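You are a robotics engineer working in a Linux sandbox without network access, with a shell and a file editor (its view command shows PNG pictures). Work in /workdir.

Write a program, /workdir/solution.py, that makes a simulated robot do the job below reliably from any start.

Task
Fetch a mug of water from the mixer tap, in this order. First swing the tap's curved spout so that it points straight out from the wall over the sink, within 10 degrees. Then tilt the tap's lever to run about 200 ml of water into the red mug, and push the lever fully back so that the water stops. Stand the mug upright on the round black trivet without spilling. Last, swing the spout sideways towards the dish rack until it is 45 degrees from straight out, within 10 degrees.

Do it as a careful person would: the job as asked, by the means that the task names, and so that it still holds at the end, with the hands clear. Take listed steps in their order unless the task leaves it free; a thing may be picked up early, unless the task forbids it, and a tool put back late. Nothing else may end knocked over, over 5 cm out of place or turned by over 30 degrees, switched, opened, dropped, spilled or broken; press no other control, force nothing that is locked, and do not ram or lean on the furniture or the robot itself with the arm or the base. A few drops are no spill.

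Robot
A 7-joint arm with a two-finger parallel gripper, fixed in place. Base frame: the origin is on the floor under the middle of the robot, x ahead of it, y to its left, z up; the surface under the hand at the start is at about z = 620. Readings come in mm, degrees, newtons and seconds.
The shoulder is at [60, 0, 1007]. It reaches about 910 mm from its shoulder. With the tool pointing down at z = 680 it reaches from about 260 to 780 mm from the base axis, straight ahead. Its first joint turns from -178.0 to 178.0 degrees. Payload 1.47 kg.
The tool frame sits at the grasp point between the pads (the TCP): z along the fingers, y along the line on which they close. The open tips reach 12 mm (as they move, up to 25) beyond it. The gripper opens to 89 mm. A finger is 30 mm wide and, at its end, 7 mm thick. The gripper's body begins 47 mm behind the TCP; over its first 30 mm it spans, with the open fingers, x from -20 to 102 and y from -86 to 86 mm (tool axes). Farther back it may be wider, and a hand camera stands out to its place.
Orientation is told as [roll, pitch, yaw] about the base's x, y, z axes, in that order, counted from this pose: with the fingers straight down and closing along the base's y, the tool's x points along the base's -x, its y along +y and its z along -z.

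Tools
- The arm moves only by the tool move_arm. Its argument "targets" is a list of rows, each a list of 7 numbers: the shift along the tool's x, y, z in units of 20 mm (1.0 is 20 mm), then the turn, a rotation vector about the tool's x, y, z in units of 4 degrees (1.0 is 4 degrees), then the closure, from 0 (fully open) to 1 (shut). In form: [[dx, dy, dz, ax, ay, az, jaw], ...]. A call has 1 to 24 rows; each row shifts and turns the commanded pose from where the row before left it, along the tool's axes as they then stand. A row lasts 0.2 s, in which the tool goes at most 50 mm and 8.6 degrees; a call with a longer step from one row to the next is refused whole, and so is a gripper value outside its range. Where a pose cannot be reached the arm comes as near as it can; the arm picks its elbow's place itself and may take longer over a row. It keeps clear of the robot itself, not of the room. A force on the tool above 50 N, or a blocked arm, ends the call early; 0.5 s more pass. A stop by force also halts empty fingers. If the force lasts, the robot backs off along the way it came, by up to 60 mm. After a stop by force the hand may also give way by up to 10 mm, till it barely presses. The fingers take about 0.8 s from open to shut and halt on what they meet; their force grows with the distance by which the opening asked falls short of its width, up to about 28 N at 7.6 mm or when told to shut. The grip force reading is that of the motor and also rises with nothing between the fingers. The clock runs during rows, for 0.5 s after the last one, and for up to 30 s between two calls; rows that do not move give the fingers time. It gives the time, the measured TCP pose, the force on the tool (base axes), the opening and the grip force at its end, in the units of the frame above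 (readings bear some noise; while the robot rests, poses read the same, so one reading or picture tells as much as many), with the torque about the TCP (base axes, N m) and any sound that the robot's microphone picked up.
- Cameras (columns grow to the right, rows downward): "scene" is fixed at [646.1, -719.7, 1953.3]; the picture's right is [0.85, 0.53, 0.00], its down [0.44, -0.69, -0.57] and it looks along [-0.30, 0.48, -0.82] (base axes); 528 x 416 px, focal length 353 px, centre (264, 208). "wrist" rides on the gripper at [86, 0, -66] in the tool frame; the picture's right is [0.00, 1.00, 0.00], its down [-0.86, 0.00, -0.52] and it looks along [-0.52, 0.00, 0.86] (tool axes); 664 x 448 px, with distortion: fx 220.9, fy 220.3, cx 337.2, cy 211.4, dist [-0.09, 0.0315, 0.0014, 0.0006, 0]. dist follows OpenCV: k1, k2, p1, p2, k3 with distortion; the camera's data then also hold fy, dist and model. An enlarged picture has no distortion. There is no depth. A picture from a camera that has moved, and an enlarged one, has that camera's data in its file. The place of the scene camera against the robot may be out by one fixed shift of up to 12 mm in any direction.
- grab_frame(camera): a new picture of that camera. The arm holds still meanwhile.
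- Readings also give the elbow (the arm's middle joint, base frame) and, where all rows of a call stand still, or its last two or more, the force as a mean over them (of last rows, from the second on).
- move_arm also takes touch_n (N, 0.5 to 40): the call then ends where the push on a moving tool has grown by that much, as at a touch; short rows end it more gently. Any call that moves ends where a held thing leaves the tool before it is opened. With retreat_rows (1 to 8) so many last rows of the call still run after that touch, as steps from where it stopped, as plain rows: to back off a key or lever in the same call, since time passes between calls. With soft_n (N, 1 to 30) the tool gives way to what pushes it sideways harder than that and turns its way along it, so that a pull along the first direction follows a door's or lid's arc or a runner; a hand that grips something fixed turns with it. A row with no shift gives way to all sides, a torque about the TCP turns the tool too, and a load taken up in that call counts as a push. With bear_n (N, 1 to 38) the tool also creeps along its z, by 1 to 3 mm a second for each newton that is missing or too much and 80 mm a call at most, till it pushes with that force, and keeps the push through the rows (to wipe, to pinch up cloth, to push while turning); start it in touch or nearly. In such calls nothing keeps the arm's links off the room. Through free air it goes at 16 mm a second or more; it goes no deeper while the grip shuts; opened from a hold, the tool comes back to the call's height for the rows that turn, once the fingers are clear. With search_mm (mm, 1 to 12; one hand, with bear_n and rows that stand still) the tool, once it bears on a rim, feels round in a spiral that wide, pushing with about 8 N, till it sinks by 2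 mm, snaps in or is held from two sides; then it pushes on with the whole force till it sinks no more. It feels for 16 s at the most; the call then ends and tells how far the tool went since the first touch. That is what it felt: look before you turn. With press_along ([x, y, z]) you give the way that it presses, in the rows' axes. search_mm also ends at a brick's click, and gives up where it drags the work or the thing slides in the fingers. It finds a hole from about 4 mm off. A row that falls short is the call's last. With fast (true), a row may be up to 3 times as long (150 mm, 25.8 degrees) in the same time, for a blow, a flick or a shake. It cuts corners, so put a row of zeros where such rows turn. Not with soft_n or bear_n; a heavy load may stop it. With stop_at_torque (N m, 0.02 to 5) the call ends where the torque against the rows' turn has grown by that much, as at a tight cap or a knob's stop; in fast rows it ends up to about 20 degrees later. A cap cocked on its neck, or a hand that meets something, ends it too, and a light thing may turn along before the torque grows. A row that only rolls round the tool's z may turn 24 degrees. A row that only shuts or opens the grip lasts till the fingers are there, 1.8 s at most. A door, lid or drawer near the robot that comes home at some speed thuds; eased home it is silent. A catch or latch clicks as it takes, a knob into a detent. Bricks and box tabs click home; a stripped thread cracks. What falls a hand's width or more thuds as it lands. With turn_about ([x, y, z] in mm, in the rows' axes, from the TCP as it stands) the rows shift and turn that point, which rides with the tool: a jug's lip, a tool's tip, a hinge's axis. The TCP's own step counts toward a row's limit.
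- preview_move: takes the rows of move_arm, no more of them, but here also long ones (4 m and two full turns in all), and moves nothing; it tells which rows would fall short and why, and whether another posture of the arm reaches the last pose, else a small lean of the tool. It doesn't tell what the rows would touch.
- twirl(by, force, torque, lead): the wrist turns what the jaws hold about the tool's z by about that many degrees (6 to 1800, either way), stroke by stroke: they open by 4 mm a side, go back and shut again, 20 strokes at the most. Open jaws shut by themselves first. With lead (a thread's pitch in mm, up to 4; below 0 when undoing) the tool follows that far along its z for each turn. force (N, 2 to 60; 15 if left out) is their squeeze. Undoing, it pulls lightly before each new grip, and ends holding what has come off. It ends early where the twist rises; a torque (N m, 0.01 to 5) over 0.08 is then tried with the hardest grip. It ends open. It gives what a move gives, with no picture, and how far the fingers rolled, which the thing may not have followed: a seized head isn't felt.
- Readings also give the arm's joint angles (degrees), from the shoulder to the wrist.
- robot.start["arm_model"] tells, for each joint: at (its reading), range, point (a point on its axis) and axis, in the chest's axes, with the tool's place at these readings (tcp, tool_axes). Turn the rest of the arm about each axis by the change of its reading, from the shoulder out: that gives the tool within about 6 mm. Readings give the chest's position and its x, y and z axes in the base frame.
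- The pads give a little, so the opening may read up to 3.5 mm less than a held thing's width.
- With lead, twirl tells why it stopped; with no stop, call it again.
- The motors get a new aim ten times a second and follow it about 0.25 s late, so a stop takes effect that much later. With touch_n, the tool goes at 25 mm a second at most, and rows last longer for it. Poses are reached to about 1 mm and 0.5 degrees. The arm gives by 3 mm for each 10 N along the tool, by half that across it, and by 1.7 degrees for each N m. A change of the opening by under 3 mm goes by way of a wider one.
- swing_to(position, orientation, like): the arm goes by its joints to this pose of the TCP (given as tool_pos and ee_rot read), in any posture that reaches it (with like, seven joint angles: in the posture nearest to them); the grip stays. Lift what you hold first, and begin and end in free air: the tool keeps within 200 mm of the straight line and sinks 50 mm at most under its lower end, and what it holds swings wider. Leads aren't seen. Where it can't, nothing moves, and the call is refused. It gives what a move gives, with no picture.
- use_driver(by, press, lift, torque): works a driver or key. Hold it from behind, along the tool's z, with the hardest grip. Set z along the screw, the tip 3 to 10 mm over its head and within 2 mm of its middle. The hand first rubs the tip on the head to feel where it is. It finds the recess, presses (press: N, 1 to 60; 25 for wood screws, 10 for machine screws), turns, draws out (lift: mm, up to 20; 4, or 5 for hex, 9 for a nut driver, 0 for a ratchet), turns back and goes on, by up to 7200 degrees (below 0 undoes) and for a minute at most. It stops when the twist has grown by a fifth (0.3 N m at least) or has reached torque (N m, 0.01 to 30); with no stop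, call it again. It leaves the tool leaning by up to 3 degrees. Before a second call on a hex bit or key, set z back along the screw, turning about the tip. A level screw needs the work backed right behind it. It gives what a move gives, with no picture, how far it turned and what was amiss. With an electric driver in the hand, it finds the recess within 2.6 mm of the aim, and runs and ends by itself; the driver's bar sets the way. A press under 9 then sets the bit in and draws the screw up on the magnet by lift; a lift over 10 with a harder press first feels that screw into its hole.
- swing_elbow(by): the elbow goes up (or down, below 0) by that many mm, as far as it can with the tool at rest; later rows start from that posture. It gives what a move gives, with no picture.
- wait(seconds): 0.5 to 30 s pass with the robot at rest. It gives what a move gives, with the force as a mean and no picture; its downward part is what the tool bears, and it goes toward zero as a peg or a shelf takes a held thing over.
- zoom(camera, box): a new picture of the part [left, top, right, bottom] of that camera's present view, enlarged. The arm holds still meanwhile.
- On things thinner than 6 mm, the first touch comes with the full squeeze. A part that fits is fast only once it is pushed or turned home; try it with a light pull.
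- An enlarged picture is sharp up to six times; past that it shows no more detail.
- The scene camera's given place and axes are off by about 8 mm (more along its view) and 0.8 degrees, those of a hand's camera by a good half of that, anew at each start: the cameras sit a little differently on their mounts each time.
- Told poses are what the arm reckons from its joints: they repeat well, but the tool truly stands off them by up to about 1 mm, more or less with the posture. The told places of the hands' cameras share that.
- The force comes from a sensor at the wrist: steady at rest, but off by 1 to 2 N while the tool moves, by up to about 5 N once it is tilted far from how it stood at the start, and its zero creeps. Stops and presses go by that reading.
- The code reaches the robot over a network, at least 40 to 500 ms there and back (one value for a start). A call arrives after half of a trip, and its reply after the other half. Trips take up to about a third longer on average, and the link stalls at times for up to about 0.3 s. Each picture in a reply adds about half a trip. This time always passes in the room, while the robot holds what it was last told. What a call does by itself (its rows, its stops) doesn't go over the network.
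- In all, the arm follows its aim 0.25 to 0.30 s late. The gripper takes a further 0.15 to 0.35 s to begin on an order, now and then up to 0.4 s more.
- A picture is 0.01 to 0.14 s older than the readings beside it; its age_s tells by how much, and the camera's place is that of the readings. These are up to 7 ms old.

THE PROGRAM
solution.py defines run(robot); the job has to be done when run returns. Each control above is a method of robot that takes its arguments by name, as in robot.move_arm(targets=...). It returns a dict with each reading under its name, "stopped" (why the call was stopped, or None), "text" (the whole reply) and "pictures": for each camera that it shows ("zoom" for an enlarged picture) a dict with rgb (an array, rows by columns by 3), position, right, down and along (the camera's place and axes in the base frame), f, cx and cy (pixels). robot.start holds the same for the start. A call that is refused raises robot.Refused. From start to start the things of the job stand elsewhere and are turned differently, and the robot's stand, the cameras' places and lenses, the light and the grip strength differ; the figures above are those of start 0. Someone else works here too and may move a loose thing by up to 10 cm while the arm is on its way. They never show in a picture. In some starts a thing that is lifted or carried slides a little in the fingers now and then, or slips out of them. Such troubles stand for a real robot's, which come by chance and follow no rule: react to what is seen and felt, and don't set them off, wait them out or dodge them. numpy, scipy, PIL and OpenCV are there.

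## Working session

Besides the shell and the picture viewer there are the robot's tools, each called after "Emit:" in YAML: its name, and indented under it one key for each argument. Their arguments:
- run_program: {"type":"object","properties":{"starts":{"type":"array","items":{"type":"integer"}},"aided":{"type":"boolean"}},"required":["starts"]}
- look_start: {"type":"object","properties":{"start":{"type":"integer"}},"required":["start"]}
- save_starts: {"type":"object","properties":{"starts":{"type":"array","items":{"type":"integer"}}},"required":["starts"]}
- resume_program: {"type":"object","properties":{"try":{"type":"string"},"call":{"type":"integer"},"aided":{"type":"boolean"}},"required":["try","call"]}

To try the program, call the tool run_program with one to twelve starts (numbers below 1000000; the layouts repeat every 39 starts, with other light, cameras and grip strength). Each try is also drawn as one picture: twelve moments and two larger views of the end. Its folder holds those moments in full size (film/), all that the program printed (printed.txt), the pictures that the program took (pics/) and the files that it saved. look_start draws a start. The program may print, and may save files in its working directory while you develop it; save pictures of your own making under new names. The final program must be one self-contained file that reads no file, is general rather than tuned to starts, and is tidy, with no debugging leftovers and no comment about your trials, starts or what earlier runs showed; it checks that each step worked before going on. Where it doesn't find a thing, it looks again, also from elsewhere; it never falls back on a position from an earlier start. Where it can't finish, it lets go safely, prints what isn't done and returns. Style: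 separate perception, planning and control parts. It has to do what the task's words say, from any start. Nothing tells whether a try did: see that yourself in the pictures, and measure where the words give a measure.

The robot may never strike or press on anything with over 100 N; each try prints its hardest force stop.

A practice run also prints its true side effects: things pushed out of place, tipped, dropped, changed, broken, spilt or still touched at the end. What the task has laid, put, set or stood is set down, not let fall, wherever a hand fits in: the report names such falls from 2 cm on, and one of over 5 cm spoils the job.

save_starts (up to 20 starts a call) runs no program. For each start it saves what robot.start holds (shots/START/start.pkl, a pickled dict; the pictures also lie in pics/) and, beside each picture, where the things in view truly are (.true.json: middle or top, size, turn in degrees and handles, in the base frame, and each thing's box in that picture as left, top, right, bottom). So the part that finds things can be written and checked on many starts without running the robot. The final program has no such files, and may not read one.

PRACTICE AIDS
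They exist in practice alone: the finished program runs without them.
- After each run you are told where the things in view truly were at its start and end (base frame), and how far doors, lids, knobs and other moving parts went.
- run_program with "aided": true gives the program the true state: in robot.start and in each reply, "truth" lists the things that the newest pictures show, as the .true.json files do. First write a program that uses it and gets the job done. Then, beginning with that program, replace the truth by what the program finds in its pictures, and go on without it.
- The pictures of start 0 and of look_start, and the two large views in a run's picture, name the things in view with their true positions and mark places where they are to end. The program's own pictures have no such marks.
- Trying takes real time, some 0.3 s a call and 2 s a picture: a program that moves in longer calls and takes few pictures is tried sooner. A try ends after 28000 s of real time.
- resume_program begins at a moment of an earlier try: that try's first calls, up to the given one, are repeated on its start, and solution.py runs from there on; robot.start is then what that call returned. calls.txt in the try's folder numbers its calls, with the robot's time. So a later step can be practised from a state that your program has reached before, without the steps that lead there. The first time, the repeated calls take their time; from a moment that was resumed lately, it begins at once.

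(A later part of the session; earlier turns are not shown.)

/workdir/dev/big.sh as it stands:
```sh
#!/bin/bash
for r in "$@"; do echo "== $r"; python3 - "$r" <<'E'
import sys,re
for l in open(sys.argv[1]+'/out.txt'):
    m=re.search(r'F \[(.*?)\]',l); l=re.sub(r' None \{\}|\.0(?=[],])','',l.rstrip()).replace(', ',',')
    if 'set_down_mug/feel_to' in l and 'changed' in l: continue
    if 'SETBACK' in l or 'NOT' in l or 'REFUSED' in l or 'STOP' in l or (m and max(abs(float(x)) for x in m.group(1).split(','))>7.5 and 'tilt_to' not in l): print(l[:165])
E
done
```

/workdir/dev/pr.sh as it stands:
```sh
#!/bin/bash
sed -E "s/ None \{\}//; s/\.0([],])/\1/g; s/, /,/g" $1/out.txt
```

Emit:
run_program:
  starts: [14,17,19,22,25,26,27,28,29,30,31,32]

```text
start 14: the program ran to its end; ended at 221 s after 112 calls; force stops 0; side effects: none; picture: runs/017_start14/film.png
truly, at the start (base frame, mm): tap spout middle [665.0, 177.0, 1127.0], turned to -40.0 degrees (shut 0.0, open 60.0); mug middle [280.0, -558.0, 894.0], turned -90.0 degrees; trivet top [290.0, -680.0, 864.0], turned -90.0 degrees; peg jaw middle [440.0, -225.0, 965.0], turned to -1.8 degrees (shut -12.0, open 22.0); clothes peg middle [440.0, -226.0, 950.0], turned -90.0 degrees
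truly, at the end (base frame, mm): tap spout middle [669.0, 70.0, 1127.0], turned to 44.4 degrees (shut 0.0, open 60.0); mug middle [286.0, -699.0, 911.0], turned -96.0 degrees; peg jaw middle [440.0, -225.0, 965.0], turned to -1.8 degrees (shut -12.0, open 22.0); clothes peg middle [440.0, -226.0, 950.0], turned -90.0 degrees; hand soap pump middle [749.0, -137.0, 1008.0], slid to -0.0 (shut 0.0, open 12.0); bottle wash pump middle [744.0, -203.0, 1008.0], slid to -0.0 (shut 0.0, open 12.0); brown cloth middle [580.0, -252.0, 926.0], its own corners [[454.0, -273.0, 900.0], [704.0, -276.0, 902.0], [703.0, -244.0, 871.0], [457.0, -247.0, 876.0]], 26% lying open
truly, parts that move: tap spout turns from 0 (shut) to 60 (open) degrees: -40 at the start, -40 to 44.4 on the way, 44.4 at the end; peg jaw turns from -12 (shut) to 22 (open) degrees: -1.8 at the start, -1.8 to -1.8 on the way, -1.8 at the end; hand soap pump slides from 0 (shut) to 12 (open) mm: -0 at the start, -0 to -0 on the way, -0 at the end; bottle wash pump slides from 0 (shut) to 12 (open) mm: -0 at the start, -0 to -0 on the way, -0 at the end; scouring cream flip cap turns from 0 (shut) to 150 (open) degrees: -0 at the start, -0 to -0 on the way, -0 at the end; dish soap pump slides from 0 (shut) to 12 (open) mm: -0 at the start, -0 to -0 on the way, -0 at the end; tap lever turns from 0 (shut) to 30 (open) degrees: 0 at the start, 0 to 12.9 on the way, 0 at the end; spray trigger turns from 0 (shut) to 26 (open) degrees: -0 at the start, -0 to -0 on the way, -0 at the end
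Done: about 194 ml in the mug, spout 45 degrees towards the rack.

start 17: the program ran to its end; ended at 224 s after 112 calls; force stops 0; side effects: none; picture: runs/017_start17/film.png
truly, at the start (base frame, mm): tap spout middle [665.0, 227.0, 1127.0], turned to -40.0 degrees (shut 0.0, open 60.0); mug middle [280.0, -508.0, 894.0], turned -90.0 degrees; trivet top [290.0, -630.0, 864.0], turned -90.0 degrees; peg jaw middle [440.0, -175.0, 965.0], turned to -1.8 degrees (shut -12.0, open 22.0); clothes peg middle [440.0, -176.0, 950.0], turned -90.0 degrees; brown cloth middle [580.0, -202.0, 926.0], its own corners [[454.0, -223.0, 900.0], [704.0, -226.0, 902.0], [703.0, -194.0, 871.0], [457.0, -197.0, 876.0]], 26% lying open; dotted bowl middle [494.0, -362.0, 901.0], turned -90.0 degrees; clear plastic tub middle [595.0, -301.0, 921.0], turned -90.0 degrees; beige cloth middle [277.0, -295.0, 848.0], its own corners [[154.0, -205.0, 821.0], [188.0, -431.0, 850.0], [401.0, -381.0, 848.0], [357.0, -159.0, 850.0]], 99% lying open
truly, at the end (base frame, mm): tap spout middle [670.0, 120.0, 1127.0], turned to 44.6 degrees (shut 0.0, open 60.0); mug middle [289.0, -644.0, 911.0], turned -95.0 degrees; peg jaw middle [440.0, -175.0, 965.0], turned to -1.8 degrees (shut -12.0, open 22.0); clothes peg middle [440.0, -176.0, 950.0], turned -90.0 degrees; first sink socket switch middle [765.0, -66.0, 1542.0], turned to 0.0 degrees (shut 0.0, open 16.0); hand soap pump middle [749.0, -87.0, 1008.0], slid to -0.0 (shut 0.0, open 12.0); bottle wash pump middle [744.0, -153.0, 1008.0], slid to -0.0 (shut 0.0, open 12.0); second sink socket switch middle [765.0, -172.0, 1550.0], turned to 0.0 degrees (shut 0.0, open 16.0); brown cloth middle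 [580.0, -202.0, 926.0], its own corners [[454.0, -223.0, 900.0], [704.0, -226.0, 902.0], [703.0, -194.0, 871.0], [457.0, -197.0, 876.0]], 26% lying open; clear plastic tub middle [595.0, -301.0, 921.0], turned -90.0 degrees
truly, parts that move: tap spout turns from 0 (shut) to 60 (open) degrees: -40 at the start, -40 to 44.6 on the way, 44.6 at the end; peg jaw turns from -12 (shut) to 22 (open) degrees: -1.8 at the start, -1.8 to -1.8 on the way, -1.8 at the end; first sink socket switch turns from 0 (shut) to 16 (open) degrees: 0 at the start, 0 to 0 on the way, 0 at the end; hand soap pump slides from 0 (shut) to 12 (open) mm: -0 at the start, -0 to -0 on the way, -0 at the end; bottle wash pump slides from 0 (shut) to 12 (open) mm: -0 at the start, -0 to -0 on the way, -0 at the end; second sink socket switch turns from 0 (shut) to 16 (open) degrees: 0 at the start, 0 to 0 on the way, 0 at the end; scouring cream flip cap turns from 0 (shut) to 150 (open) degrees: -0 at the start, -0 to -0 on the way, -0 at the end; dish soap pump slides from 0 (shut) to 12 (open) mm: -0 at the start, -0 to -0 on the way, -0 at the end
Done: about 200 ml in the mug, spout 45 degrees towards the rack.

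start 19: the program ran to its end; ended at 205 s after 113 calls; force stops 0; side effects: none; picture: runs/017_start19/film.png
truly, at the start (base frame, mm): tap spout middle [665.0, 177.0, 1127.0], turned to -40.0 degrees (shut 0.0, open 60.0); mug middle [280.0, -558.0, 894.0], turned -90.0 degrees; trivet top [290.0, -680.0, 864.0], turned -90.0 degrees
truly, at the end (base frame, mm): tap spout middle [669.0, 70.0, 1127.0], turned to 44.5 degrees (shut 0.0, open 60.0); mug middle [289.0, -695.0, 911.0], turned -97.0 degrees; peg jaw middle [440.0, -225.0, 965.0], turned to -1.8 degrees (shut -12.0, open 22.0); clothes peg middle [440.0, -226.0, 950.0], turned -90.0 degrees; first sink socket switch middle [765.0, -116.0, 1542.0], turned to 0.0 degrees (shut 0.0, open 16.0); hand soap pump middle [749.0, -137.0, 1008.0], slid to -0.0 (shut 0.0, open 12.0); bottle wash pump middle [744.0, -203.0, 1008.0], slid to -0.0 (shut 0.0, open 12.0); second sink socket switch middle [765.0, -222.0, 1550.0], turned to 0.0 degrees (shut 0.0, open 16.0); brown cloth middle [580.0, -252.0, 926.0], its own corners [[454.0, -273.0, 900.0], [704.0, -276.0, 902.0], [703.0, -244.0, 871.0], [457.0, -247.0, 876.0]], 26% lying open
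truly, parts that move: tap spout turns from 0 (shut) to 60 (open) degrees: -40 at the start, -40 to 44.5 on the way, 44.5 at the end; peg jaw turns from -12 (shut) to 22 (open) degrees: -1.8 at the start, -1.8 to -1.8 on the way, -1.8 at the end; first sink socket switch turns from 0 (shut) to 16 (open) degrees: 0 at the start, 0 to 0 on the way, 0 at the end; hand soap pump slides from 0 (shut) to 12 (open) mm: -0 at the start, -0 to -0 on the way, -0 at the end; bottle wash pump slides from 0 (shut) to 12 (open) mm: -0 at the start, -0 to -0 on the way, -0 at the end; second sink socket switch turns from 0 (shut) to 16 (open) degrees: 0 at the start, 0 to 0 on the way, 0 at the end; scouring cream flip cap turns from 0 (shut) to 150 (open) degrees: -0 at the start, -0 to -0 on the way, -0 at the end; dish soap pump slides from 0 (shut) to 12 (open) mm: -0 at the start, -0 to -0 on the way, -0 at the end
Done: about 198 ml in the mug, spout 45 degrees towards the rack.

start 22: the program ran to its end; ended at 217 s after 114 calls; force stops 0; side effects: none; picture: runs/017_start22/film.png
truly, at the start (base frame, mm): tap spout middle [665.0, 227.0, 1127.0], turned to -40.0 degrees (shut 0.0, open 60.0); mug middle [280.0, -508.0, 894.0], turned -90.0 degrees; trivet top [290.0, -630.0, 864.0], turned -90.0 degrees
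truly, at the end (base frame, mm): tap spout middle [669.0, 121.0, 1127.0], turned to 44.3 degrees (shut 0.0, open 60.0); mug middle [286.0, -647.0, 911.0], turned -96.0 degrees; peg jaw middle [440.0, -175.0, 965.0], turned to -1.8 degrees (shut -12.0, open 22.0); clothes peg middle [440.0, -176.0, 950.0], turned -90.0 degrees; first sink socket switch middle [765.0, -66.0, 1542.0], turned to 0.0 degrees (shut 0.0, open 16.0); hand soap pump middle [749.0, -87.0, 1008.0], slid to -0.0 (shut 0.0, open 12.0); bottle wash pump middle [744.0, -153.0, 1008.0], slid to -0.0 (shut 0.0, open 12.0); brown cloth middle [580.0, -202.0, 926.0], its own corners [[454.0, -223.0, 900.0], [704.0, -226.0, 902.0], [703.0, -194.0, 871.0], [457.0, -197.0, 876.0]], 26% lying open; second sink socket switch middle [765.0, -172.0, 1550.0], turned to 0.0 degrees (shut 0.0, open 16.0); clear plastic tub middle [595.0, -301.0, 921.0], turned -90.0 degrees
truly, parts that move: tap spout turns from 0 (shut) to 60 (open) degrees: -40 at the start, -40 to 44.3 on the way, 44.3 at the end; peg jaw turns from -12 (shut) to 22 (open) degrees: -1.8 at the start, -1.8 to -1.8 on the way, -1.8 at the end; first sink socket switch turns from 0 (shut) to 16 (open) degrees: 0 at the start, 0 to 0 on the way, 0 at the end; hand soap pump slides from 0 (shut) to 12 (open) mm: -0 at the start, -0 to -0 on the way, -0 at the end; bottle wash pump slides from 0 (shut) to 12 (open) mm: -0 at the start, -0 to -0 on the way, -0 at the end; second sink socket switch turns from 0 (shut) to 16 (open) degrees: 0 at the start, 0 to 0 on the way, 0 at the end; scouring cream flip cap turns from 0 (shut) to 150 (open) degrees: -0 at the start, -0 to -0 on the way, -0 at the end; dish soap pump slides from 0 (shut) to 12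 (open) mm: -0 at the start, -0 to -0 on the way, -0 at the end
Done: about 202 ml in the mug, spout 44 degrees towards the rack.

start 25: the program ran to its end; ended at 232 s after 144 calls; force stops 0; side effects: none; picture: runs/017_start25/film.png
truly, at the start (base frame, mm): tap spout middle [765.0, 177.0, 1127.0], turned to -40.0 degrees (shut 0.0, open 60.0); mug middle [380.0, -558.0, 894.0], turned -90.0 degrees; trivet top [390.0, -680.0, 864.0], turned -90.0 degrees; clear plastic bag middle [448.0, 537.0, 1016.0]; round cleaning brush middle [397.0, 537.0, 993.0], turned -90.0 degrees
truly, at the end (base frame, mm): tap spout middle [770.0, 70.0, 1127.0], turned to 44.6 degrees (shut 0.0, open 60.0); mug middle [389.0, -699.0, 911.0], turned -93.0 degrees; peg jaw middle [540.0, -225.0, 965.0], turned to -1.8 degrees (shut -12.0, open 22.0); clothes peg middle [540.0, -226.0, 950.0], turned -90.0 degrees; first sink socket switch middle [865.0, -116.0, 1542.0], turned to 0.0 degrees (shut 0.0, open 16.0); hand soap pump middle [849.0, -137.0, 1008.0], slid to -0.0 (shut 0.0, open 12.0); bottle wash pump middle [844.0, -203.0, 1008.0], slid to -0.0 (shut 0.0, open 12.0); brown cloth middle [680.0, -252.0, 926.0], its own corners [[554.0, -273.0, 900.0], [804.0, -276.0, 902.0], [803.0, -244.0, 871.0], [557.0, -247.0, 876.0]], 26% lying open; second sink socket switch middle [865.0, -222.0, 1550.0], turned to 0.0 degrees (shut 0.0, open 16.0)
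truly, parts that move: tap spout turns from 0 (shut) to 60 (open) degrees: -40 at the start, -40.3 to 44.6 on the way, 44.6 at the end; peg jaw turns from -12 (shut) to 22 (open) degrees: -1.8 at the start, -1.8 to -1.8 on the way, -1.8 at the end; hand soap pump slides from 0 (shut) to 12 (open) mm: -0 at the start, -0 to -0 on the way, -0 at the end; bottle wash pump slides from 0 (shut) to 12 (open) mm: -0 at the start, -0 to -0 on the way, -0 at the end; first sink socket switch turns from 0 (shut) to 16 (open) degrees: 0 at the start, 0 to 0 on the way, 0 at the end; second sink socket switch turns from 0 (shut) to 16 (open) degrees: 0 at the start, 0 to 0 on the way, 0 at the end; scouring cream flip cap turns from 0 (shut) to 150 (open) degrees: -0 at the start, -0 to -0 on the way, -0 at the end; dish soap pump slides from 0 (shut) to 12 (open) mm: -0 at the start, -0 to -0 on the way, -0 at the end
Done: about 200 ml in the mug, spout 45 degrees towards the rack.

start 26: the program ran to its end; ended at 225 s after 114 calls; force stops 0; side effects: none; picture: runs/017_start26/film.png
truly, at the start (base frame, mm): tap spout middle [665.0, 227.0, 1127.0], turned to -40.0 degrees (shut 0.0, open 60.0); mug middle [280.0, -508.0, 894.0], turned -90.0 degrees; trivet top [290.0, -630.0, 864.0], turned -90.0 degrees; peg jaw middle [440.0, -175.0, 965.0], turned to -1.8 degrees (shut -12.0, open 22.0); clothes peg middle [440.0, -176.0, 950.0], turned -90.0 degrees
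truly, at the end (base frame, mm): tap spout middle [670.0, 120.0, 1127.0], turned to 45.2 degrees (shut 0.0, open 60.0); mug middle [290.0, -645.0, 911.0], turned -95.0 degrees; peg jaw middle [440.0, -175.0, 965.0], turned to -1.8 degrees (shut -12.0, open 22.0); clothes peg middle [440.0, -176.0, 950.0], turned -90.0 degrees; first sink socket switch middle [765.0, -66.0, 1542.0], turned to 0.0 degrees (shut 0.0, open 16.0); hand soap pump middle [749.0, -87.0, 1008.0], slid to -0.0 (shut 0.0, open 12.0); bottle wash pump middle [744.0, -153.0, 1008.0], slid to -0.0 (shut 0.0, open 12.0); brown cloth middle [580.0, -202.0, 926.0], its own corners [[454.0, -223.0, 900.0], [704.0, -226.0, 902.0], [703.0, -194.0, 871.0], [457.0, -197.0, 876.0]], 26% lying open; second sink socket switch middle [765.0, -172.0, 1550.0], turned to 0.0 degrees (shut 0.0, open 16.0); clear plastic tub middle [595.0, -301.0, 921.0], turned -90.0 degrees
truly, parts that move: tap spout turns from 0 (shut) to 60 (open) degrees: -40 at the start, -40 to 45.3 on the way, 45.2 at the end; peg jaw turns from -12 (shut) to 22 (open) degrees: -1.8 at the start, -1.8 to -1.8 on the way, -1.8 at the end; first sink socket switch turns from 0 (shut) to 16 (open) degrees: 0 at the start, 0 to 0 on the way, 0 at the end; hand soap pump slides from 0 (shut) to 12 (open) mm: -0 at the start, -0 to -0 on the way, -0 at the end; bottle wash pump slides from 0 (shut) to 12 (open) mm: -0 at the start, -0 to -0 on the way, -0 at the end; scouring cream flip cap turns from 0 (shut) to 150 (open) degrees: -0 at the start, -0 to -0 on the way, -0 at the end; dish soap pump slides from 0 (shut) to 12 (open) mm: -0 at the start, -0 to -0 on the way, -0 at the end; tap lever turns from 0 (shut) to 30 (open) degrees: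 0 at the start, 0 to 13.1 on the way, -0 at the end
Done: about 210 ml in the mug, spout 45 degrees towards the rack.

start 27: the program ran to its end; ended at 201 s after 112 calls; force stops 0; side effects: none; picture: runs/017_start27/film.png
truly, at the start (base frame, mm): tap spout middle [665.0, 127.0, 1127.0], turned to -40.0 degrees (shut 0.0, open 60.0); mug middle [280.0, -608.0, 894.0], turned -90.0 degrees; trivet top [290.0, -730.0, 864.0], turned -90.0 degrees; scouring cream flip cap middle [744.0, 287.0, 1091.0], turned to -0.0 degrees (shut 0.0, open 150.0)
truly, at the end (base frame, mm): tap spout middle [670.0, 20.0, 1127.0], turned to 44.6 degrees (shut 0.0, open 60.0); mug middle [290.0, -746.0, 911.0], turned -93.0 degrees; peg jaw middle [440.0, -275.0, 965.0], turned to -1.8 degrees (shut -12.0, open 22.0); clothes peg middle [440.0, -276.0, 950.0], turned -90.0 degrees; first sink socket switch middle [765.0, -166.0, 1542.0], turned to 0.0 degrees (shut 0.0, open 16.0); hand soap pump middle [749.0, -187.0, 1008.0], slid to -0.0 (shut 0.0, open 12.0); bottle wash pump middle [744.0, -253.0, 1008.0], slid to -0.0 (shut 0.0, open 12.0); second sink socket switch middle [765.0, -272.0, 1550.0], turned to 0.0 degrees (shut 0.0, open 16.0); brown cloth middle [580.0, -302.0, 926.0], its own corners [[454.0, -323.0, 900.0], [704.0, -326.0, 902.0], [703.0, -294.0, 871.0], [457.0, -297.0, 876.0]], 26% lying open
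truly, parts that move: tap spout turns from 0 (shut) to 60 (open) degrees: -40 at the start, -40.1 to 44.6 on the way, 44.6 at the end; scouring cream flip cap turns from 0 (shut) to 150 (open) degrees: -0 at the start, -0 to -0 on the way, -0 at the end; peg jaw turns from -12 (shut) to 22 (open) degrees: -1.8 at the start, -1.8 to -1.8 on the way, -1.8 at the end; hand soap pump slides from 0 (shut) to 12 (open) mm: -0 at the start, -0 to -0 on the way, -0 at the end; bottle wash pump slides from 0 (shut) to 12 (open) mm: -0 at the start, -0 to -0 on the way, -0 at the end; first sink socket switch turns from 0 (shut) to 16 (open) degrees: 0 at the start, 0 to 0 on the way, 0 at the end; second sink socket switch turns from 0 (shut) to 16 (open) degrees: 0 at the start, 0 to 0 on the way, 0 at the end; dish soap pump slides from 0 (shut) to 12 (open) mm: -0 at the start, -0 to -0 on the way, -0 at the end
Done: about 210 ml in the mug, spout 45 degrees towards the rack.

start 28: the program ran to its end; ended at 204 s after 112 calls; force stops 0; side effects: none; picture: runs/017_start28/film.png
truly, at the start (base frame, mm): tap spout middle [665.0, 177.0, 1127.0], turned to -40.0 degrees (shut 0.0, open 60.0); mug middle [280.0, -558.0, 894.0], turned -90.0 degrees; trivet top [290.0, -680.0, 864.0], turned -90.0 degrees
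truly, at the end (base frame, mm): tap spout middle [670.0, 70.0, 1127.0], turned to 44.9 degrees (shut 0.0, open 60.0); mug middle [288.0, -697.0, 911.0], turned -94.0 degrees; peg jaw middle [440.0, -225.0, 965.0], turned to -1.8 degrees (shut -12.0, open 22.0); clothes peg middle [440.0, -226.0, 950.0], turned -90.0 degrees; first sink socket switch middle [765.0, -116.0, 1542.0], turned to 0.0 degrees (shut 0.0, open 16.0); hand soap pump middle [749.0, -137.0, 1008.0], slid to -0.0 (shut 0.0, open 12.0); bottle wash pump middle [744.0, -203.0, 1008.0], slid to -0.0 (shut 0.0, open 12.0); brown cloth middle [580.0, -252.0, 926.0], its own corners [[454.0, -273.0, 900.0], [704.0, -276.0, 902.0], [703.0, -244.0, 871.0], [457.0, -247.0, 876.0]], 26% lying open; second sink socket switch middle [765.0, -222.0, 1550.0], turned to 0.0 degrees (shut 0.0, open 16.0); clear plastic tub middle [595.0, -351.0, 921.0], turned -90.0 degrees
truly, parts that move: tap spout turns from 0 (shut) to 60 (open) degrees: -40 at the start, -40.2 to 44.9 on the way, 44.9 at the end; peg jaw turns from -12 (shut) to 22 (open) degrees: -1.8 at the start, -1.8 to -1.8 on the way, -1.8 at the end; first sink socket switch turns from 0 (shut) to 16 (open) degrees: 0 at the start, 0 to 0 on the way, 0 at the end; hand soap pump slides from 0 (shut) to 12 (open) mm: -0 at the start, -0 to -0 on the way, -0 at the end; bottle wash pump slides from 0 (shut) to 12 (open) mm: -0 at the start, -0 to -0 on the way, -0 at the end; second sink socket switch turns from 0 (shut) to 16 (open) degrees: 0 at the start, 0 to 0 on the way, 0 at the end; scouring cream flip cap turns from 0 (shut) to 150 (open) degrees: -0 at the start, -0 to -0 on the way, -0 at the end; dish soap pump slides from 0 (shut) to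 12 (open) mm: -0 at the start, -0 to -0 on the way, -0 at the end
Done: about 206 ml in the mug, spout 45 degrees towards the rack.

start 29: the program ran to its end; ended at 204 s after 112 calls; force stops 0; side effects: none; picture: runs/017_start29/film.png
truly, at the start (base frame, mm): tap spout middle [665.0, 227.0, 1127.0], turned to -40.0 degrees (shut 0.0, open 60.0); mug middle [280.0, -508.0, 894.0], turned -90.0 degrees; trivet top [290.0, -630.0, 864.0], turned -90.0 degrees; peg jaw middle [440.0, -175.0, 965.0], turned to -1.8 degrees (shut -12.0, open 22.0); clothes peg middle [440.0, -176.0, 950.0], turned -90.0 degrees
truly, at the end (base frame, mm): tap spout middle [670.0, 120.0, 1127.0], turned to 44.7 degrees (shut 0.0, open 60.0); mug middle [287.0, -648.0, 911.0], turned -95.0 degrees; peg jaw middle [440.0, -175.0, 965.0], turned to -1.8 degrees (shut -12.0, open 22.0); clothes peg middle [440.0, -176.0, 950.0], turned -90.0 degrees; first sink socket switch middle [765.0, -66.0, 1542.0], turned to 0.0 degrees (shut 0.0, open 16.0); hand soap pump middle [749.0, -87.0, 1008.0], slid to -0.0 (shut 0.0, open 12.0); bottle wash pump middle [744.0, -153.0, 1008.0], slid to -0.0 (shut 0.0, open 12.0); brown cloth middle [580.0, -202.0, 926.0], its own corners [[454.0, -223.0, 900.0], [704.0, -226.0, 902.0], [703.0, -194.0, 871.0], [457.0, -197.0, 876.0]], 26% lying open; second sink socket switch middle [765.0, -172.0, 1550.0], turned to 0.0 degrees (shut 0.0, open 16.0); clear plastic tub middle [595.0, -301.0, 921.0], turned -90.0 degrees
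truly, parts that move: tap spout turns from 0 (shut) to 60 (open) degrees: -40 at the start, -40 to 44.7 on the way, 44.7 at the end; peg jaw turns from -12 (shut) to 22 (open) degrees: -1.8 at the start, -1.8 to -1.8 on the way, -1.8 at the end; first sink socket switch turns from 0 (shut) to 16 (open) degrees: 0 at the start, 0 to 0 on the way, 0 at the end; hand soap pump slides from 0 (shut) to 12 (open) mm: -0 at the start, -0 to -0 on the way, -0 at the end; bottle wash pump slides from 0 (shut) to 12 (open) mm: -0 at the start, -0 to -0 on the way, -0 at the end; second sink socket switch turns from 0 (shut) to 16 (open) degrees: 0 at the start, 0 to 0 on the way, 0 at the end; scouring cream flip cap turns from 0 (shut) to 150 (open) degrees: -0 at the start, -0 to -0 on the way, -0 at the end; dish soap pump slides from 0 (shut) to 12 (open) mm: -0 at the start, -0 to -0 on the way, -0 at the end
Done: about 204 ml in the mug, spout 45 degrees towards the rack.

start 30: the program ran to its end; ended at 204 s after 116 calls; force stops 0; side effects: none; picture: runs/017_start30/film.png
truly, at the start (base frame, mm): tap spout middle [665.0, 127.0, 1127.0], turned to -40.0 degrees (shut 0.0, open 60.0); mug middle [280.0, -608.0, 894.0], turned -90.0 degrees; trivet top [290.0, -730.0, 864.0], turned -90.0 degrees
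truly, at the end (base frame, mm): tap spout middle [669.0, 20.0, 1127.0], turned to 44.5 degrees (shut 0.0, open 60.0); mug middle [291.0, -744.0, 911.0], turned -93.0 degrees; peg jaw middle [440.0, -275.0, 965.0], turned to -1.8 degrees (shut -12.0, open 22.0); clothes peg middle [440.0, -276.0, 950.0], turned -90.0 degrees; hand soap pump middle [749.0, -187.0, 1008.0], slid to -0.0 (shut 0.0, open 12.0); bottle wash pump middle [744.0, -253.0, 1008.0], slid to -0.0 (shut 0.0, open 12.0); brown cloth middle [580.0, -302.0, 926.0], its own corners [[454.0, -323.0, 900.0], [704.0, -326.0, 902.0], [703.0, -294.0, 871.0], [457.0, -297.0, 876.0]], 26% lying open
truly, parts that move: tap spout turns from 0 (shut) to 60 (open) degrees: -40 at the start, -40.2 to 44.5 on the way, 44.5 at the end; peg jaw turns from -12 (shut) to 22 (open) degrees: -1.8 at the start, -1.8 to -1.8 on the way, -1.8 at the end; hand soap pump slides from 0 (shut) to 12 (open) mm: -0 at the start, -0 to -0 on the way, -0 at the end; bottle wash pump slides from 0 (shut) to 12 (open) mm: -0 at the start, -0 to -0 on the way, -0 at the end; scouring cream flip cap turns from 0 (shut) to 150 (open) degrees: -0 at the start, -0 to -0 on the way, -0 at the end; dish soap pump slides from 0 (shut) to 12 (open) mm: -0 at the start, -0 to -0 on the way, -0 at the end; tap lever turns from 0 (shut) to 30 (open) degrees: 0 at the start, 0 to 12.9 on the way, 0 at the end; spray trigger turns from 0 (shut) to 26 (open) degrees: -0 at the start, -0 to -0 on the way, -0 at the end
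Done: about 202 ml in the mug, spout 45 degrees towards the rack.

start 31: the program ran to its end; ended at 225 s after 114 calls; force stops 0; side effects: none; picture: runs/017_start31/film.png
truly, at the start (base frame, mm): tap spout middle [665.0, 177.0, 1127.0], turned to -40.0 degrees (shut 0.0, open 60.0); mug middle [280.0, -558.0, 894.0], turned -90.0 degrees; trivet top [290.0, -680.0, 864.0], turned -90.0 degrees; clear plastic bag middle [348.0, 537.0, 1016.0]; round cleaning brush middle [297.0, 537.0, 993.0], turned -90.0 degrees
truly, at the end (base frame, mm): tap spout middle [669.0, 71.0, 1127.0], turned to 43.9 degrees (shut 0.0, open 60.0); mug middle [288.0, -697.0, 911.0], turned -94.0 degrees; peg jaw middle [440.0, -225.0, 965.0], turned to -1.8 degrees (shut -12.0, open 22.0); clothes peg middle [440.0, -226.0, 950.0], turned -90.0 degrees; first sink socket switch middle [765.0, -116.0, 1542.0], turned to 0.0 degrees (shut 0.0, open 16.0); hand soap pump middle [749.0, -137.0, 1008.0], slid to -0.0 (shut 0.0, open 12.0); bottle wash pump middle [744.0, -203.0, 1008.0], slid to -0.0 (shut 0.0, open 12.0); brown cloth middle [580.0, -252.0, 926.0], its own corners [[454.0, -273.0, 900.0], [704.0, -276.0, 902.0], [703.0, -244.0, 871.0], [457.0, -247.0, 876.0]], 26% lying open; second sink socket switch middle [765.0, -222.0, 1550.0], turned to 0.0 degrees (shut 0.0, open 16.0)
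truly, parts that move: tap spout turns from 0 (shut) to 60 (open) degrees: -40 at the start, -40 to 44 on the way, 43.9 at the end; peg jaw turns from -12 (shut) to 22 (open) degrees: -1.8 at the start, -1.8 to -1.8 on the way, -1.8 at the end; first sink socket switch turns from 0 (shut) to 16 (open) degrees: 0 at the start, 0 to 0 on the way, 0 at the end; hand soap pump slides from 0 (shut) to 12 (open) mm: -0 at the start, -0 to -0 on the way, -0 at the end; bottle wash pump slides from 0 (shut) to 12 (open) mm: -0 at the start, -0 to -0 on the way, -0 at the end; second sink socket switch turns from 0 (shut) to 16 (open) degrees: 0 at the start, 0 to 0 on the way, 0 at the end; scouring cream flip cap turns from 0 (shut) to 150 (open) degrees: -0 at the start, -0 to -0 on the way, -0 at the end; dish soap pump slides from 0 (shut) to 12 (open) mm: -0 at the start, -0 to -0 on the way, -0 at the end
Done: about 198 ml in the mug, spout 44 degrees towards the rack.

start 32: the program ran to its end; ended at 222 s after 113 calls; force stops 0; side effects: none; picture: runs/017_start32/film.png
truly, at the start (base frame, mm): tap spout middle [665.0, 227.0, 1127.0], turned to -40.0 degrees (shut 0.0, open 60.0); mug middle [280.0, -508.0, 894.0], turned -90.0 degrees; trivet top [290.0, -630.0, 864.0], turned -90.0 degrees; peg jaw middle [440.0, -175.0, 965.0], turned to -1.8 degrees (shut -12.0, open 22.0); clothes peg middle [440.0, -176.0, 950.0], turned -90.0 degrees; beige cloth middle [277.0, -295.0, 848.0], its own corners [[154.0, -205.0, 821.0], [188.0, -431.0, 850.0], [401.0, -381.0, 848.0], [357.0, -159.0, 850.0]], 99% lying open; dotted bowl middle [494.0, -362.0, 901.0], turned -90.0 degrees
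truly, at the end (base frame, mm): tap spout middle [670.0, 120.0, 1127.0], turned to 45.0 degrees (shut 0.0, open 60.0); mug middle [290.0, -646.0, 911.0], turned -94.0 degrees; peg jaw middle [440.0, -175.0, 965.0], turned to -1.8 degrees (shut -12.0, open 22.0); clothes peg middle [440.0, -176.0, 950.0], turned -90.0 degrees; first sink socket switch middle [765.0, -66.0, 1542.0], turned to 0.0 degrees (shut 0.0, open 16.0); hand soap pump middle [749.0, -87.0, 1008.0], slid to -0.0 (shut 0.0, open 12.0); bottle wash pump middle [744.0, -153.0, 1008.0], slid to -0.0 (shut 0.0, open 12.0); brown cloth middle [580.0, -202.0, 926.0], its own corners [[454.0, -223.0, 900.0], [704.0, -226.0, 902.0], [703.0, -194.0, 871.0], [457.0, -197.0, 876.0]], 26% lying open; second sink socket switch middle [765.0, -172.0, 1550.0], turned to 0.0 degrees (shut 0.0, open 16.0); clear plastic tub middle [595.0, -301.0, 921.0], turned -90.0 degrees
truly, parts that move: tap spout turns from 0 (shut) to 60 (open) degrees: -40 at the start, -40 to 45 on the way, 45 at the end; peg jaw turns from -12 (shut) to 22 (open) degrees: -1.8 at the start, -1.8 to -1.8 on the way, -1.8 at the end; first sink socket switch turns from 0 (shut) to 16 (open) degrees: 0 at the start, 0 to 0 on the way, 0 at the end; hand soap pump slides from 0 (shut) to 12 (open) mm: -0 at the start, -0 to -0 on the way, -0 at the end; bottle wash pump slides from 0 (shut) to 12 (open) mm: -0 at the start, -0 to -0 on the way, -0 at the end; second sink socket switch turns from 0 (shut) to 16 (open) degrees: 0 at the start, 0 to 0 on the way, 0 at the end; scouring cream flip cap turns from 0 (shut) to 150 (open) degrees: -0 at the start, -0 to -0 on the way, -0 at the end; dish soap pump slides from 0 (shut) to 12 (open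) mm: -0 at the start, -0 to -0 on the way, -0 at the end
Done: about 204 ml in the mug, spout 45 degrees towards the rack.
```

```bash
cd /workdir; dev/big.sh runs/017_*; grep -h "# slid" runs/017_*/out.txt | tr '\n' ' ' | sed 's/  */ /g; s/# slid//g'; echo; for r in runs/017_*; do echo -n "$r: "; grep -E "pick_up_mug/(grip|follow) " $r/out.txt | grep -oE "w 7[0-9.]+ ff [0-9.]+" | tr '\n' ';'; echo; done; dev/pr.sh runs/017_start25 | sed -E 's/ q \[[^]]*\]//' | cut -c1-150 | sed -n '/^27 /,/^80 /p'
```

```text
== runs/017_start14
== runs/017_start17
== runs/017_start19
== runs/017_start22
== runs/017_start25
   # SETBACK the mug slipped out of the fingers
99 check_or_move/move_mug/follow 24 160.6 [557.5,25.9,786.1] F [0.3,1.6,1.6] w 66.9 ff 0.0 q [-39,24,35,129,34,28,-108] STOP stopped in row 10: the held thing left t
   # SETBACK the mug slipped out of the fingers
== runs/017_start26
== runs/017_start27
== runs/017_start28
== runs/017_start29
== runs/017_start30
   # NOT SEEN the trivet
== runs/017_start31
== runs/017_start32
  [-1.1 0.5 -0.4]  [-0. -1.5 0.3]  [-0.1 -0.4 -0.6]  [-0.5 -0.9 -1.3]  [ 0.1 -0.1 -0.8]  [0. 1.1 0.2]  [ 0.7 1.4 -0.1]  [-0.2 0.2 -0.2]  [ 0.4 -0.7 -1.5]  [ 0.9 1.8 -1.4]  [ 0.3 -0.6 0.5]  [-0.2 1.2 -3.4]  [-0.9 0. -0.8]  [-0.5 0.8 -6.6]  [ 0.2 1. -1. ]  [-0.3 -1.1 -6.4]  [ 0.2 0.1 -0.3]  [ 0.1 2.1 -0.1]  [ 0.4 0.2 -1.3]  [ 0.6 -0.5 -0.1]  [-0.3 0.9 -0.3]  [-1. -0.4 -0.4]  [ 0.6 -1.9 -3.9]  [ 1.3 0.1 -0.4]  [-0.4 -1.4 -0.6]  [-0.3 0.4 -1.4]  [-0.1 1.3 -1.7]  [ 0.2 0. -0.7]  [-0.2 0.7 -0.2]  [-0.1 -0.2 -0.9]  [ 0.7 0.4 -0.1]  [ 0.9 0.1 -0.5]  [-0.3 0.4 -0.6]  [-0.6 1. -1.5]  [ 0.5 -2.3 -0.9]  [ 1.1 -1.7 0. ]  [-0.1 0.6 0.6]  [ 0.1 -0.6 -0.4]  [-0.9 0.7 -0.6]  [-0.4 0.6 -0.6]  [-0. -0.3 -1. ]  [-1. 0.6 -1.2]  [-0.6 -0.6 -1.6]  [ 0.1 1.3 -0.2]  [-0.6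 -0.5 -0. ]  [-0.3 -0.2 0. ]  [-0. -1.5 -0.2]  [ 0.9 -0. 0.1]  [-0.1 -0.8 -0.3] 
runs/017_start14: w 78.0 ff 28.0;w 78.0 ff 28.1;w 77.7 ff 28.3;w 77.7 ff 27.8;
runs/017_start17: w 77.2 ff 27.1;w 77.2 ff 27.9;w 77.2 ff 28.0;w 77.2 ff 28.1;
runs/017_start19: w 78.0 ff 28.1;w 78.0 ff 28.0;w 77.6 ff 28.2;w 77.6 ff 28.1;
runs/017_start22: w 77.6 ff 27.9;w 77.6 ff 27.8;w 77.3 ff 27.3;w 77.3 ff 27.8;
runs/017_start25: w 77.1 ff 27.6;w 78.4 ff 0.0;w 77.1 ff 27.9;w 77.1 ff 27.8;w 77.6 ff 28.0;w 77.6 ff 27.1;w 78.1 ff 28.2;w 78.1 ff 27.8;
runs/017_start26: w 77.2 ff 27.6;w 77.2 ff 27.7;w 77.2 ff 26.9;w 77.2 ff 27.0;
runs/017_start27: w 78.4 ff 27.7;w 78.4 ff 27.5;w 78.4 ff 28.3;w 78.4 ff 28.3;
runs/017_start28: w 78.0 ff 28.2;w 78.0 ff 28.1;w 77.6 ff 27.9;w 77.6 ff 27.5;
runs/017_start29: w 77.2 ff 27.8;w 77.2 ff 27.6;w 77.2 ff 27.5;w 77.2 ff 27.7;
runs/017_start30: w 78.4 ff 28.2;w 78.4 ff 27.6;w 78.4 ff 27.3;w 78.4 ff 27.9;
runs/017_start31: w 78.0 ff 27.8;w 78.0 ff 28.2;w 77.5 ff 27.9;w 77.5 ff 28.1;
runs/017_start32: w 77.2 ff 27.7;w 77.2 ff 27.5;w 77.2 ff 27.7;w 77.2 ff 27.8;
27 find_mug_and_trivet/search_mug/look_for/glance/close_up zoom
   # glance 1.00 [ 378.6 -538.8  941.3]
28 hover_over_mug/go/follow 7 52.1 [377.6,-538.9,1011] F [0.4,0,0.7] w 88.3 ff 0.1
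29 check_or_pour/hover_over_mug/close_up/settle 0 53.3 [377.5,-538.9,1010.9] F [0.44,0.1,0.54] w 88.3 ff 0.1
30 fill_mug/check_or_pour/hover_over_mug/close_up zoom
   # rim [ 379.1 -539.2  942.8] 1.00
   # mug 1.00 270.00 0.95
31 check_or_pour/look_for/see_water/close_up zoom
   # rim [ 379.2 -539.2  943. ] 1.00
   # water 76.50 0.02 0.41
32 hover_over_mug/go/follow 1 54.9 [378.5,-539.5,1012.9] F [0.3,-0.1,0.2] w 88.3 ff 0.1
33 check_or_move/hover_over_mug/close_up/settle 0 56.0 [378.9,-539.3,1012.9] F [0.33,0.08,0.52] w 88.3 ff 0.3
34 stand_mug_under_outlet/check_or_move/hover_over_mug/close_up zoom
   # rim [ 378.9 -538.8  942.7] 1.00
   # mug 1.00 270.00 0.94
35 move_mug/pick_up_mug/follow 3 57.5 [378.4,-538.5,966.2] F [0,0.5,0] w 88.3 ff 0.0
36 move_mug/pick_up_mug/feel_to/settle 0 58.7 [378.6,-539,966.7] F [0.46,0.1,0.49] w 88.3 ff 0.1
37 move_mug/pick_up_mug/feel_to 5 61.3 [378.9,-538.3,916.2] F [0.6,0,0.7] w 88.3 ff 0.1
38 move_mug/pick_up_mug/grip 3 63.1 [378.8,-538.2,916.2] F [0.18,0.25,0.77] w 77.1 ff 27.6
39 move_mug/pick_up_mug/follow 6 64.9 [379.9,-538.7,972.8] F [0.7,0,-0.1] w 78.4 ff 0.0
40 pick_up_mug/see_slide/wide/settle 0 66.0 [379.9,-538.7,972.2] F [0.54,0.05,0.65] w 66.4 ff 0.0
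41 move_mug/clear_lost_mug/grip 3 67.9 [379.9,-538.8,972.1] F [0.48,0.01,0.63] w 88.3 ff 0.1
42 move_mug/clear_lost_mug/follow 3 69.1 [379.5,-538.4,1013] F [0.3,0.1,0.5] w 88.3 ff 0.1
43 look_for/glance/wide/settle 0 70.2 [379.6,-538.5,1012.9] F [0.41,0.08,0.56] w 88.3 ff 0.2
44 clear_lost_mug/search_mug/look_for/glance/wide grab_frame
   # glance 0.62 [ 380.3 -539.   941.3]
   # SETBACK the mug slipped out of the fingers
45 hover_over_mug/go/follow 1 71.2 [380.8,-539.4,1011.8] F [0.3,0.2,0.7] w 88.3 ff 0.0
46 check_or_move/hover_over_mug/close_up/settle 0 72.4 [380.5,-539.4,1011.6] F [0.43,0.15,0.66] w 88.3 ff 0.0
47 stand_mug_under_outlet/check_or_move/hover_over_mug/close_up zoom
   # rim [ 379.  -536.3  942.5] 1.00
   # mug 1.00 270.00 0.95
48 move_mug/pick_up_mug/follow 3 74.0 [378.9,-536,966.4] F [0.3,-0.1,0.8] w 88.3 ff 0.1
49 move_mug/pick_up_mug/feel_to/settle 0 75.1 [379.2,-535.9,966.8] F [0.39,0,0.59] w 88.3 ff 0.0
50 move_mug/pick_up_mug/feel_to 6 77.7 [378.1,-536.3,916.4] F [0.6,-0.2,0.6] w 88.3 ff 0.1
51 move_mug/pick_up_mug/grip 3 79.3 [378.3,-536,916.4] F [0.69,0.45,0.83] w 77.1 ff 27.9
52 move_mug/pick_up_mug/follow 6 81.1 [378.9,-537.3,971.9] F [0.6,-0.2,-2.4] w 77.1 ff 27.8
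53 pick_up_mug/see_slide/wide/settle 0 82.3 [379,-537.1,971.5] F [0.48,-0.04,-2.4] w 77.1 ff 27.6
54 check_or_move/move_mug/pick_up_mug/see_slide/wide grab_frame
   # held 0.62
   # rim [ 379.1 -537.2  997.6] 0.72
   # slid [ 0.2  0.1 -0.3]
55 check_or_move/move_mug/follow 24 88.1 [409.6,-218.1,968.6] F [0,0.8,-3.2] w 77.1 ff 28.1
56 check_or_move/move_mug/follow 24 93.5 [556.4,25.7,818.6] F [-0.1,0.7,-2.8] w 77.1 ff 27.4
57 check_or_move/move_mug/follow 10 96.1 [604.8,126.3,743.5] F [-0.5,0.3,-2.5] w 77.1 ff 27.7
58 set_down_mug/see_slide/wide/settle 0 97.2 [604.6,127.5,743.7] F [-0.13,0.8,-2.88] w 77.1 ff 27.8
59 check_or_move/move_mug/set_down_mug/see_slide/wide grab_frame
   # held 0.58
   # rim [604.9 128.4 769.4] 0.74
   # slid [ 0.1  2.1 -0.1]
60 move_mug/set_down_mug/follow 3 98.8 [605.6,125,714.7] F [-0.2,0.8,-2.8] w 77.1 ff 27.5
61 move_mug/set_down_mug/upward_force/settle 0 99.9 [605.3,124.8,714.6] F [-0.16,0.76,-3] w 77.1 ff 27.8
62 move_mug/set_down_mug/feel_to 11 103.0 [605.8,123.7,690.3] F [-0.2,0.7,-2.8] w 77.1 ff 27.8 STOP stopped in row 11: the force on the tool changed b
63 move_mug/set_down_mug/follow 1 103.8 [605.8,123.8,690.3] F [0.1,1.1,3.6] w 77.1 ff 28.0
64 move_mug/set_down_mug/upward_force/settle 0 104.9 [605.8,123.8,690.3] F [0.05,1.25,3.16] w 77.1 ff 27.7
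   # down 2.00 [ 0.3 -0.8  1. ] 6.16
65 set_down_mug/let_go_of_mug/grip 3 107.0 [606.3,124.1,690.3] F [-0.26,0.8,-0.43] w 88.8 ff 0.1
66 set_down_mug/let_go_of_mug/follow 6 108.8 [604.7,123.7,783.3] F [0,0.8,-0.1] w 88.8 ff 0.1
67 check_or_move/hover_over_mug/close_up/settle 0 109.9 [605.1,123.6,783.3] F [-0.09,0.89,-0.16] w 88.8 ff 0.0
68 stand_mug_under_outlet/check_or_move/hover_over_mug/close_up zoom
   # rim [606.6 125.  716.7] 1.00
   # mug 1.00 44.00 0.94
69 run_water/go/follow 10 112.8 [586.9,-24.1,1047] F [-0.4,1.4,0] w 88.8 ff 0.0
70 run_water/go/follow 17 116.8 [689.1,31.6,1007.8] F [-1.1,1.5,0.1] w 44.8 ff 0.1
71 look_for/wide/settle 0 118.0 [688.9,31.6,1008] F [-1.11,1.82,-0.08] w 44.8 ff 0.0
72 run_water/see_tilt/look_for/wide grab_frame
   # tilt 0.89 [0.8 8.7] 0.96
73 fill_mug/check_or_pour/run_water/wide grab_frame
   # moved 0.00
74 holding/follow 3 120.2 [709.2,82.5,985.6] F [-0.9,1.9,-0.1] w 44.8 ff 0.0
75 holding/feel_to/settle 0 121.4 [709.3,82.5,985.6] F [-0.96,1.89,-0.01] w 44.8 ff 0.1
76 holding/feel_to 6 124.0 [726.4,126.7,968.2] F [-1.1,1.9,0] w 44.8 ff 0.2
77 holding/grip 3 125.9 [725.7,125.8,966.6] F [-2.45,0.94,-0.07] w 17.9 ff 27.6
78 work_lever/__init__/_tilt_to 3 127.1 [726.4,125.8,966.9] F [-12.1,-0.2,-2] w 17.9 ff 28.1
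79 work_lever/pour/_tilt_to 3 128.3 [711.9,125.7,952.6] F [-1.7,0.8,0.1] w 17.9 ff 27.4
   # lever 0.41 12.76 13.42 18 1.20
80 work_lever/pour/_tilt_to 21 133.1 [726.5,125.9,967.2] F [-11.1,-2,-2.2] w 17.9 ff 28.7
```

```bash
cd /workdir && dev/pr.sh runs/017_start25 | sed -E 's/ q \[[^]]*\]//' | cut -c1-170 | sed -n '/^88 /,/^135 /p'; dev/pr.sh runs/017_start30 | grep -B3 -A6 "NOT SEEN" | cut -c1-150
```

```text
88 check_or_pour/hover_over_mug/close_up/settle 0 147.7 [606.3,125.8,786.8] F [-0.15,0.95,-0.04] w 88.8 ff 0.0
89 fill_mug/check_or_pour/hover_over_mug/close_up zoom
   # rim [606.3 125.1 716.6] 1.00
   # mug 1.00 44.00 0.92
90 check_or_pour/look_for/see_water/close_up zoom
   # rim [606.4 125.2 716.8] 1.00
   # water 36.00 1.61 0.86
91 stand_mug_on_trivet/check_or_move/hover_over_mug/close_up zoom
   # rim [606.4 125.1 716.7] 1.00
   # mug 1.00 44.00 0.93
   # miss [ 217.2  801.6 -242.6]
92 move_mug/pick_up_mug/follow 3 149.6 [606.3,125.2,740.5] F [0.2,1.2,0] w 88.8 ff 0.0
93 move_mug/pick_up_mug/feel_to/settle 0 150.7 [606.1,124.9,740.7] F [-0.23,0.8,0.05] w 88.8 ff 0.0
94 move_mug/pick_up_mug/feel_to 6 153.3 [606.1,124.8,691.6] F [-0.1,0.7,-0.1] w 88.8 ff 0.1
95 move_mug/pick_up_mug/grip 3 154.9 [606.4,124.6,691.7] F [0.21,0.76,0.03] w 77.6 ff 28.0
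96 move_mug/pick_up_mug/follow 6 156.7 [605.9,125.5,745.5] F [-0.3,0.8,-4.7] w 77.6 ff 27.1
97 pick_up_mug/see_slide/wide/settle 0 157.9 [606.1,125.6,745.5] F [-0.19,0.88,-5.04] w 77.6 ff 28.0
98 check_or_move/move_mug/pick_up_mug/see_slide/wide grab_frame
   # held 0.58
   # rim [606.3 125.7 770.2] 0.75
   # slid [ 0.4  0.2 -1.3]
99 check_or_move/move_mug/follow 24 160.6 [557.5,25.9,786.1] F [0.3,1.6,1.6] w 66.9 ff 0.0 STOP stopped in row 10: the held thing left the tool; the commanded pose is {}
100 move_mug/clear_lost_mug/grip 3 162.2 [555.7,25.7,783.3] F [-0.21,0.94,-0.18] w 88.8 ff 0.1
101 move_mug/clear_lost_mug/follow 3 163.4 [555,25.9,825] F [-0.2,0.7,-0.2] w 88.8 ff 0.0
102 look_for/glance/wide/settle 0 164.5 [555,26,824.7] F [-0.09,0.8,-0.15] w 88.8 ff 0.0
103 clear_lost_mug/search_mug/look_for/glance/wide grab_frame
104 clear_lost_mug/search_mug/look_for/glance/close_up zoom
   # glance 1.00 [567.1  51.2 715.3]
   # SETBACK the mug slipped out of the fingers
105 hover_over_mug/go/follow 2 165.8 [567.8,50.5,785.6] F [-0.1,1,0] w 88.8 ff 0.0
106 check_or_move/hover_over_mug/close_up/settle 0 167.0 [567.3,50.7,785.6] F [-0.18,0.86,-0.11] w 88.8 ff 0.1
107 stand_mug_on_trivet/check_or_move/hover_over_mug/close_up zoom
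   # rim [567.5  51.7 716.8] 1.00
   # mug 1.00 42.00 0.93
   # miss [ 178.3  728.2 -242.5]
108 move_mug/pick_up_mug/follow 3 168.5 [567.6,52,740.2] F [-0.1,0.5,-0.3] w 88.8 ff 0.0
109 move_mug/pick_up_mug/feel_to/settle 0 169.6 [567.9,52,740.4] F [-0.19,0.91,0.02] w 88.8 ff 0.1
110 move_mug/pick_up_mug/feel_to 5 172.2 [567.9,51.5,690.7] F [-0.2,0.8,0] w 88.8 ff 0.0
111 move_mug/pick_up_mug/grip 3 174.0 [567.7,51.5,690.7] F [-0.67,0.8,0.16] w 78.1 ff 28.2
112 move_mug/pick_up_mug/follow 6 175.8 [567.4,52.5,745.2] F [-0.3,0.8,-4.8] w 78.1 ff 27.8
113 pick_up_mug/see_slide/wide/settle 0 177.0 [567.9,52.2,745.4] F [-0.33,0.89,-4.87] w 78.1 ff 27.9
114 check_or_move/move_mug/pick_up_mug/see_slide/wide grab_frame
   # held 0.62
   # rim [568.   52.  771.1] 0.74
   # slid [ 0.6 -0.5 -0.1]
115 check_or_move/move_mug/follow 24 182.6 [440.4,-124.5,970.4] F [-0.2,0.8,-5] w 78.1 ff 28.0
116 check_or_move/move_mug/follow 24 188.0 [399.4,-469.6,971.2] F [0.7,0.6,-3.8] w 78.1 ff 27.7
117 check_or_move/move_mug/follow 6 189.8 [388.3,-536.4,970.3] F [0.6,0.1,-4.1] w 78.1 ff 28.4
118 look_for/wide/settle 0 191.0 [388.3,-536.1,970.6] F [0.45,0.24,-4.08] w 78.1 ff 27.4
119 see_trivet/look_for/wide grab_frame
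   # trivet 0.68 [ 389.2 -680.5  864.3] [0] 1
120 check_or_move/move_mug/set_down_mug/see_slide/wide grab_frame
   # held 0.61
   # rim [ 388.  -535.2  996.3] 0.74
   # slid [-0.3  0.9 -0.3]
121 move_mug/set_down_mug/follow 9 193.8 [389.6,-682.2,958] F [0.2,0.2,-3.9] w 78.1 ff 28.1
122 move_mug/set_down_mug/upward_force/settle 0 194.9 [389.4,-681.8,957.5] F [0.51,0.3,-4.2] w 78.1 ff 28.1
123 move_mug/set_down_mug/feel_to 11 197.7 [389.4,-681.8,934.8] F [1,-1.3,0.1] w 78.1 ff 27.2
124 move_mug/set_down_mug/upward_force/settle 0 198.9 [389.3,-681.5,934.7] F [1.24,-1.8,1.5] w 78.1 ff 28.0
   # down 2.00 [-0.2 -0.1  1.1] 5.70
125 set_down_mug/let_go_of_mug/grip 3 200.9 [389.2,-681.3,934.7] F [0.51,0.02,0.73] w 88.8 ff 0.0
126 set_down_mug/let_go_of_mug/follow 6 202.7 [389.4,-681.3,1027.3] F [0.6,0.4,0.6] w 88.8 ff 0.0
127 check_or_move/hover_over_mug/close_up/settle 0 203.9 [389.4,-681.4,1028.3] F [0.55,0.17,0.74] w 88.8 ff 0.0
128 stand_mug_on_trivet/check_or_move/hover_over_mug/close_up zoom
   # rim [ 388.9 -680.1  960.7] 1.00
   # mug 1.00 268.00 0.94
   # miss [-0.3  0.4  1.4]
129 check_or_move/go/follow 7 206.2 [337.2,-571.8,1241.9] F [0.5,-0.2,0.8] w 88.8 ff 0.0
130 look_for/wide/settle 0 207.4 [337.4,-572,1241.5] F [0.6,0.05,0.65] w 88.8 ff 0.1
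131 check_or_move/see_trivet/look_for/wide grab_frame
   # trivet 0.90 [ 389.2 -680.5  864.3] [0] 1
   # miss [-0.3  0.4  1.4]
132 park_spout/follow 20 212.2 [553.4,126.9,1224.8] F [0.2,0.8,0.7] w 88.8 ff 0.0
133 look_for/wide/settle 0 213.3 [553.5,126.8,1224.6] F [0.73,0.9,0.7] w 88.8 ff 0.1
134 check_or_swing/look_for/wide grab_frame
   # swing 0.69 -1.50 [0.1] 0.78
135 holding/follow 3 214.8 [599.2,126.7,1186.3] F [0.9,1,0.8] w 88.8 ff 0.0
87 look_for/wide/settle 0 156.8 [289.2,-585.7,971.2] F [-0.31,-0.41,-5.94] w 78.4 ff 27.9 q [-29,17,-42,112,18,27,-8]
88 see_trivet/look_for/wide grab_frame
   # trivet 0.50 [ 288.9 -725.6  864.8] [0] 1
   # NOT SEEN the trivet
89 look_for/go/follow 3 158.3 [288.7,-534.9,970.8] F [0.1,-0.9,-5.4] w 78.4 ff 28.2 q [-18,6,-49,124,4,22,4]
90 look_for/wide/settle 0 159.5 [288.5,-535.1,970.2] F [-0.26,-0.49,-5.85] w 78.4 ff 28.3 q [-18,7,-49,124,4,22,4]
91 see_trivet/look_for/wide grab_frame
   # trivet 0.71 [ 292.9 -725.6  864.8] [0] 1
92 check_or_move/move_mug/set_down_mug/see_slide/wide grab_frame
   # held 0.62
```

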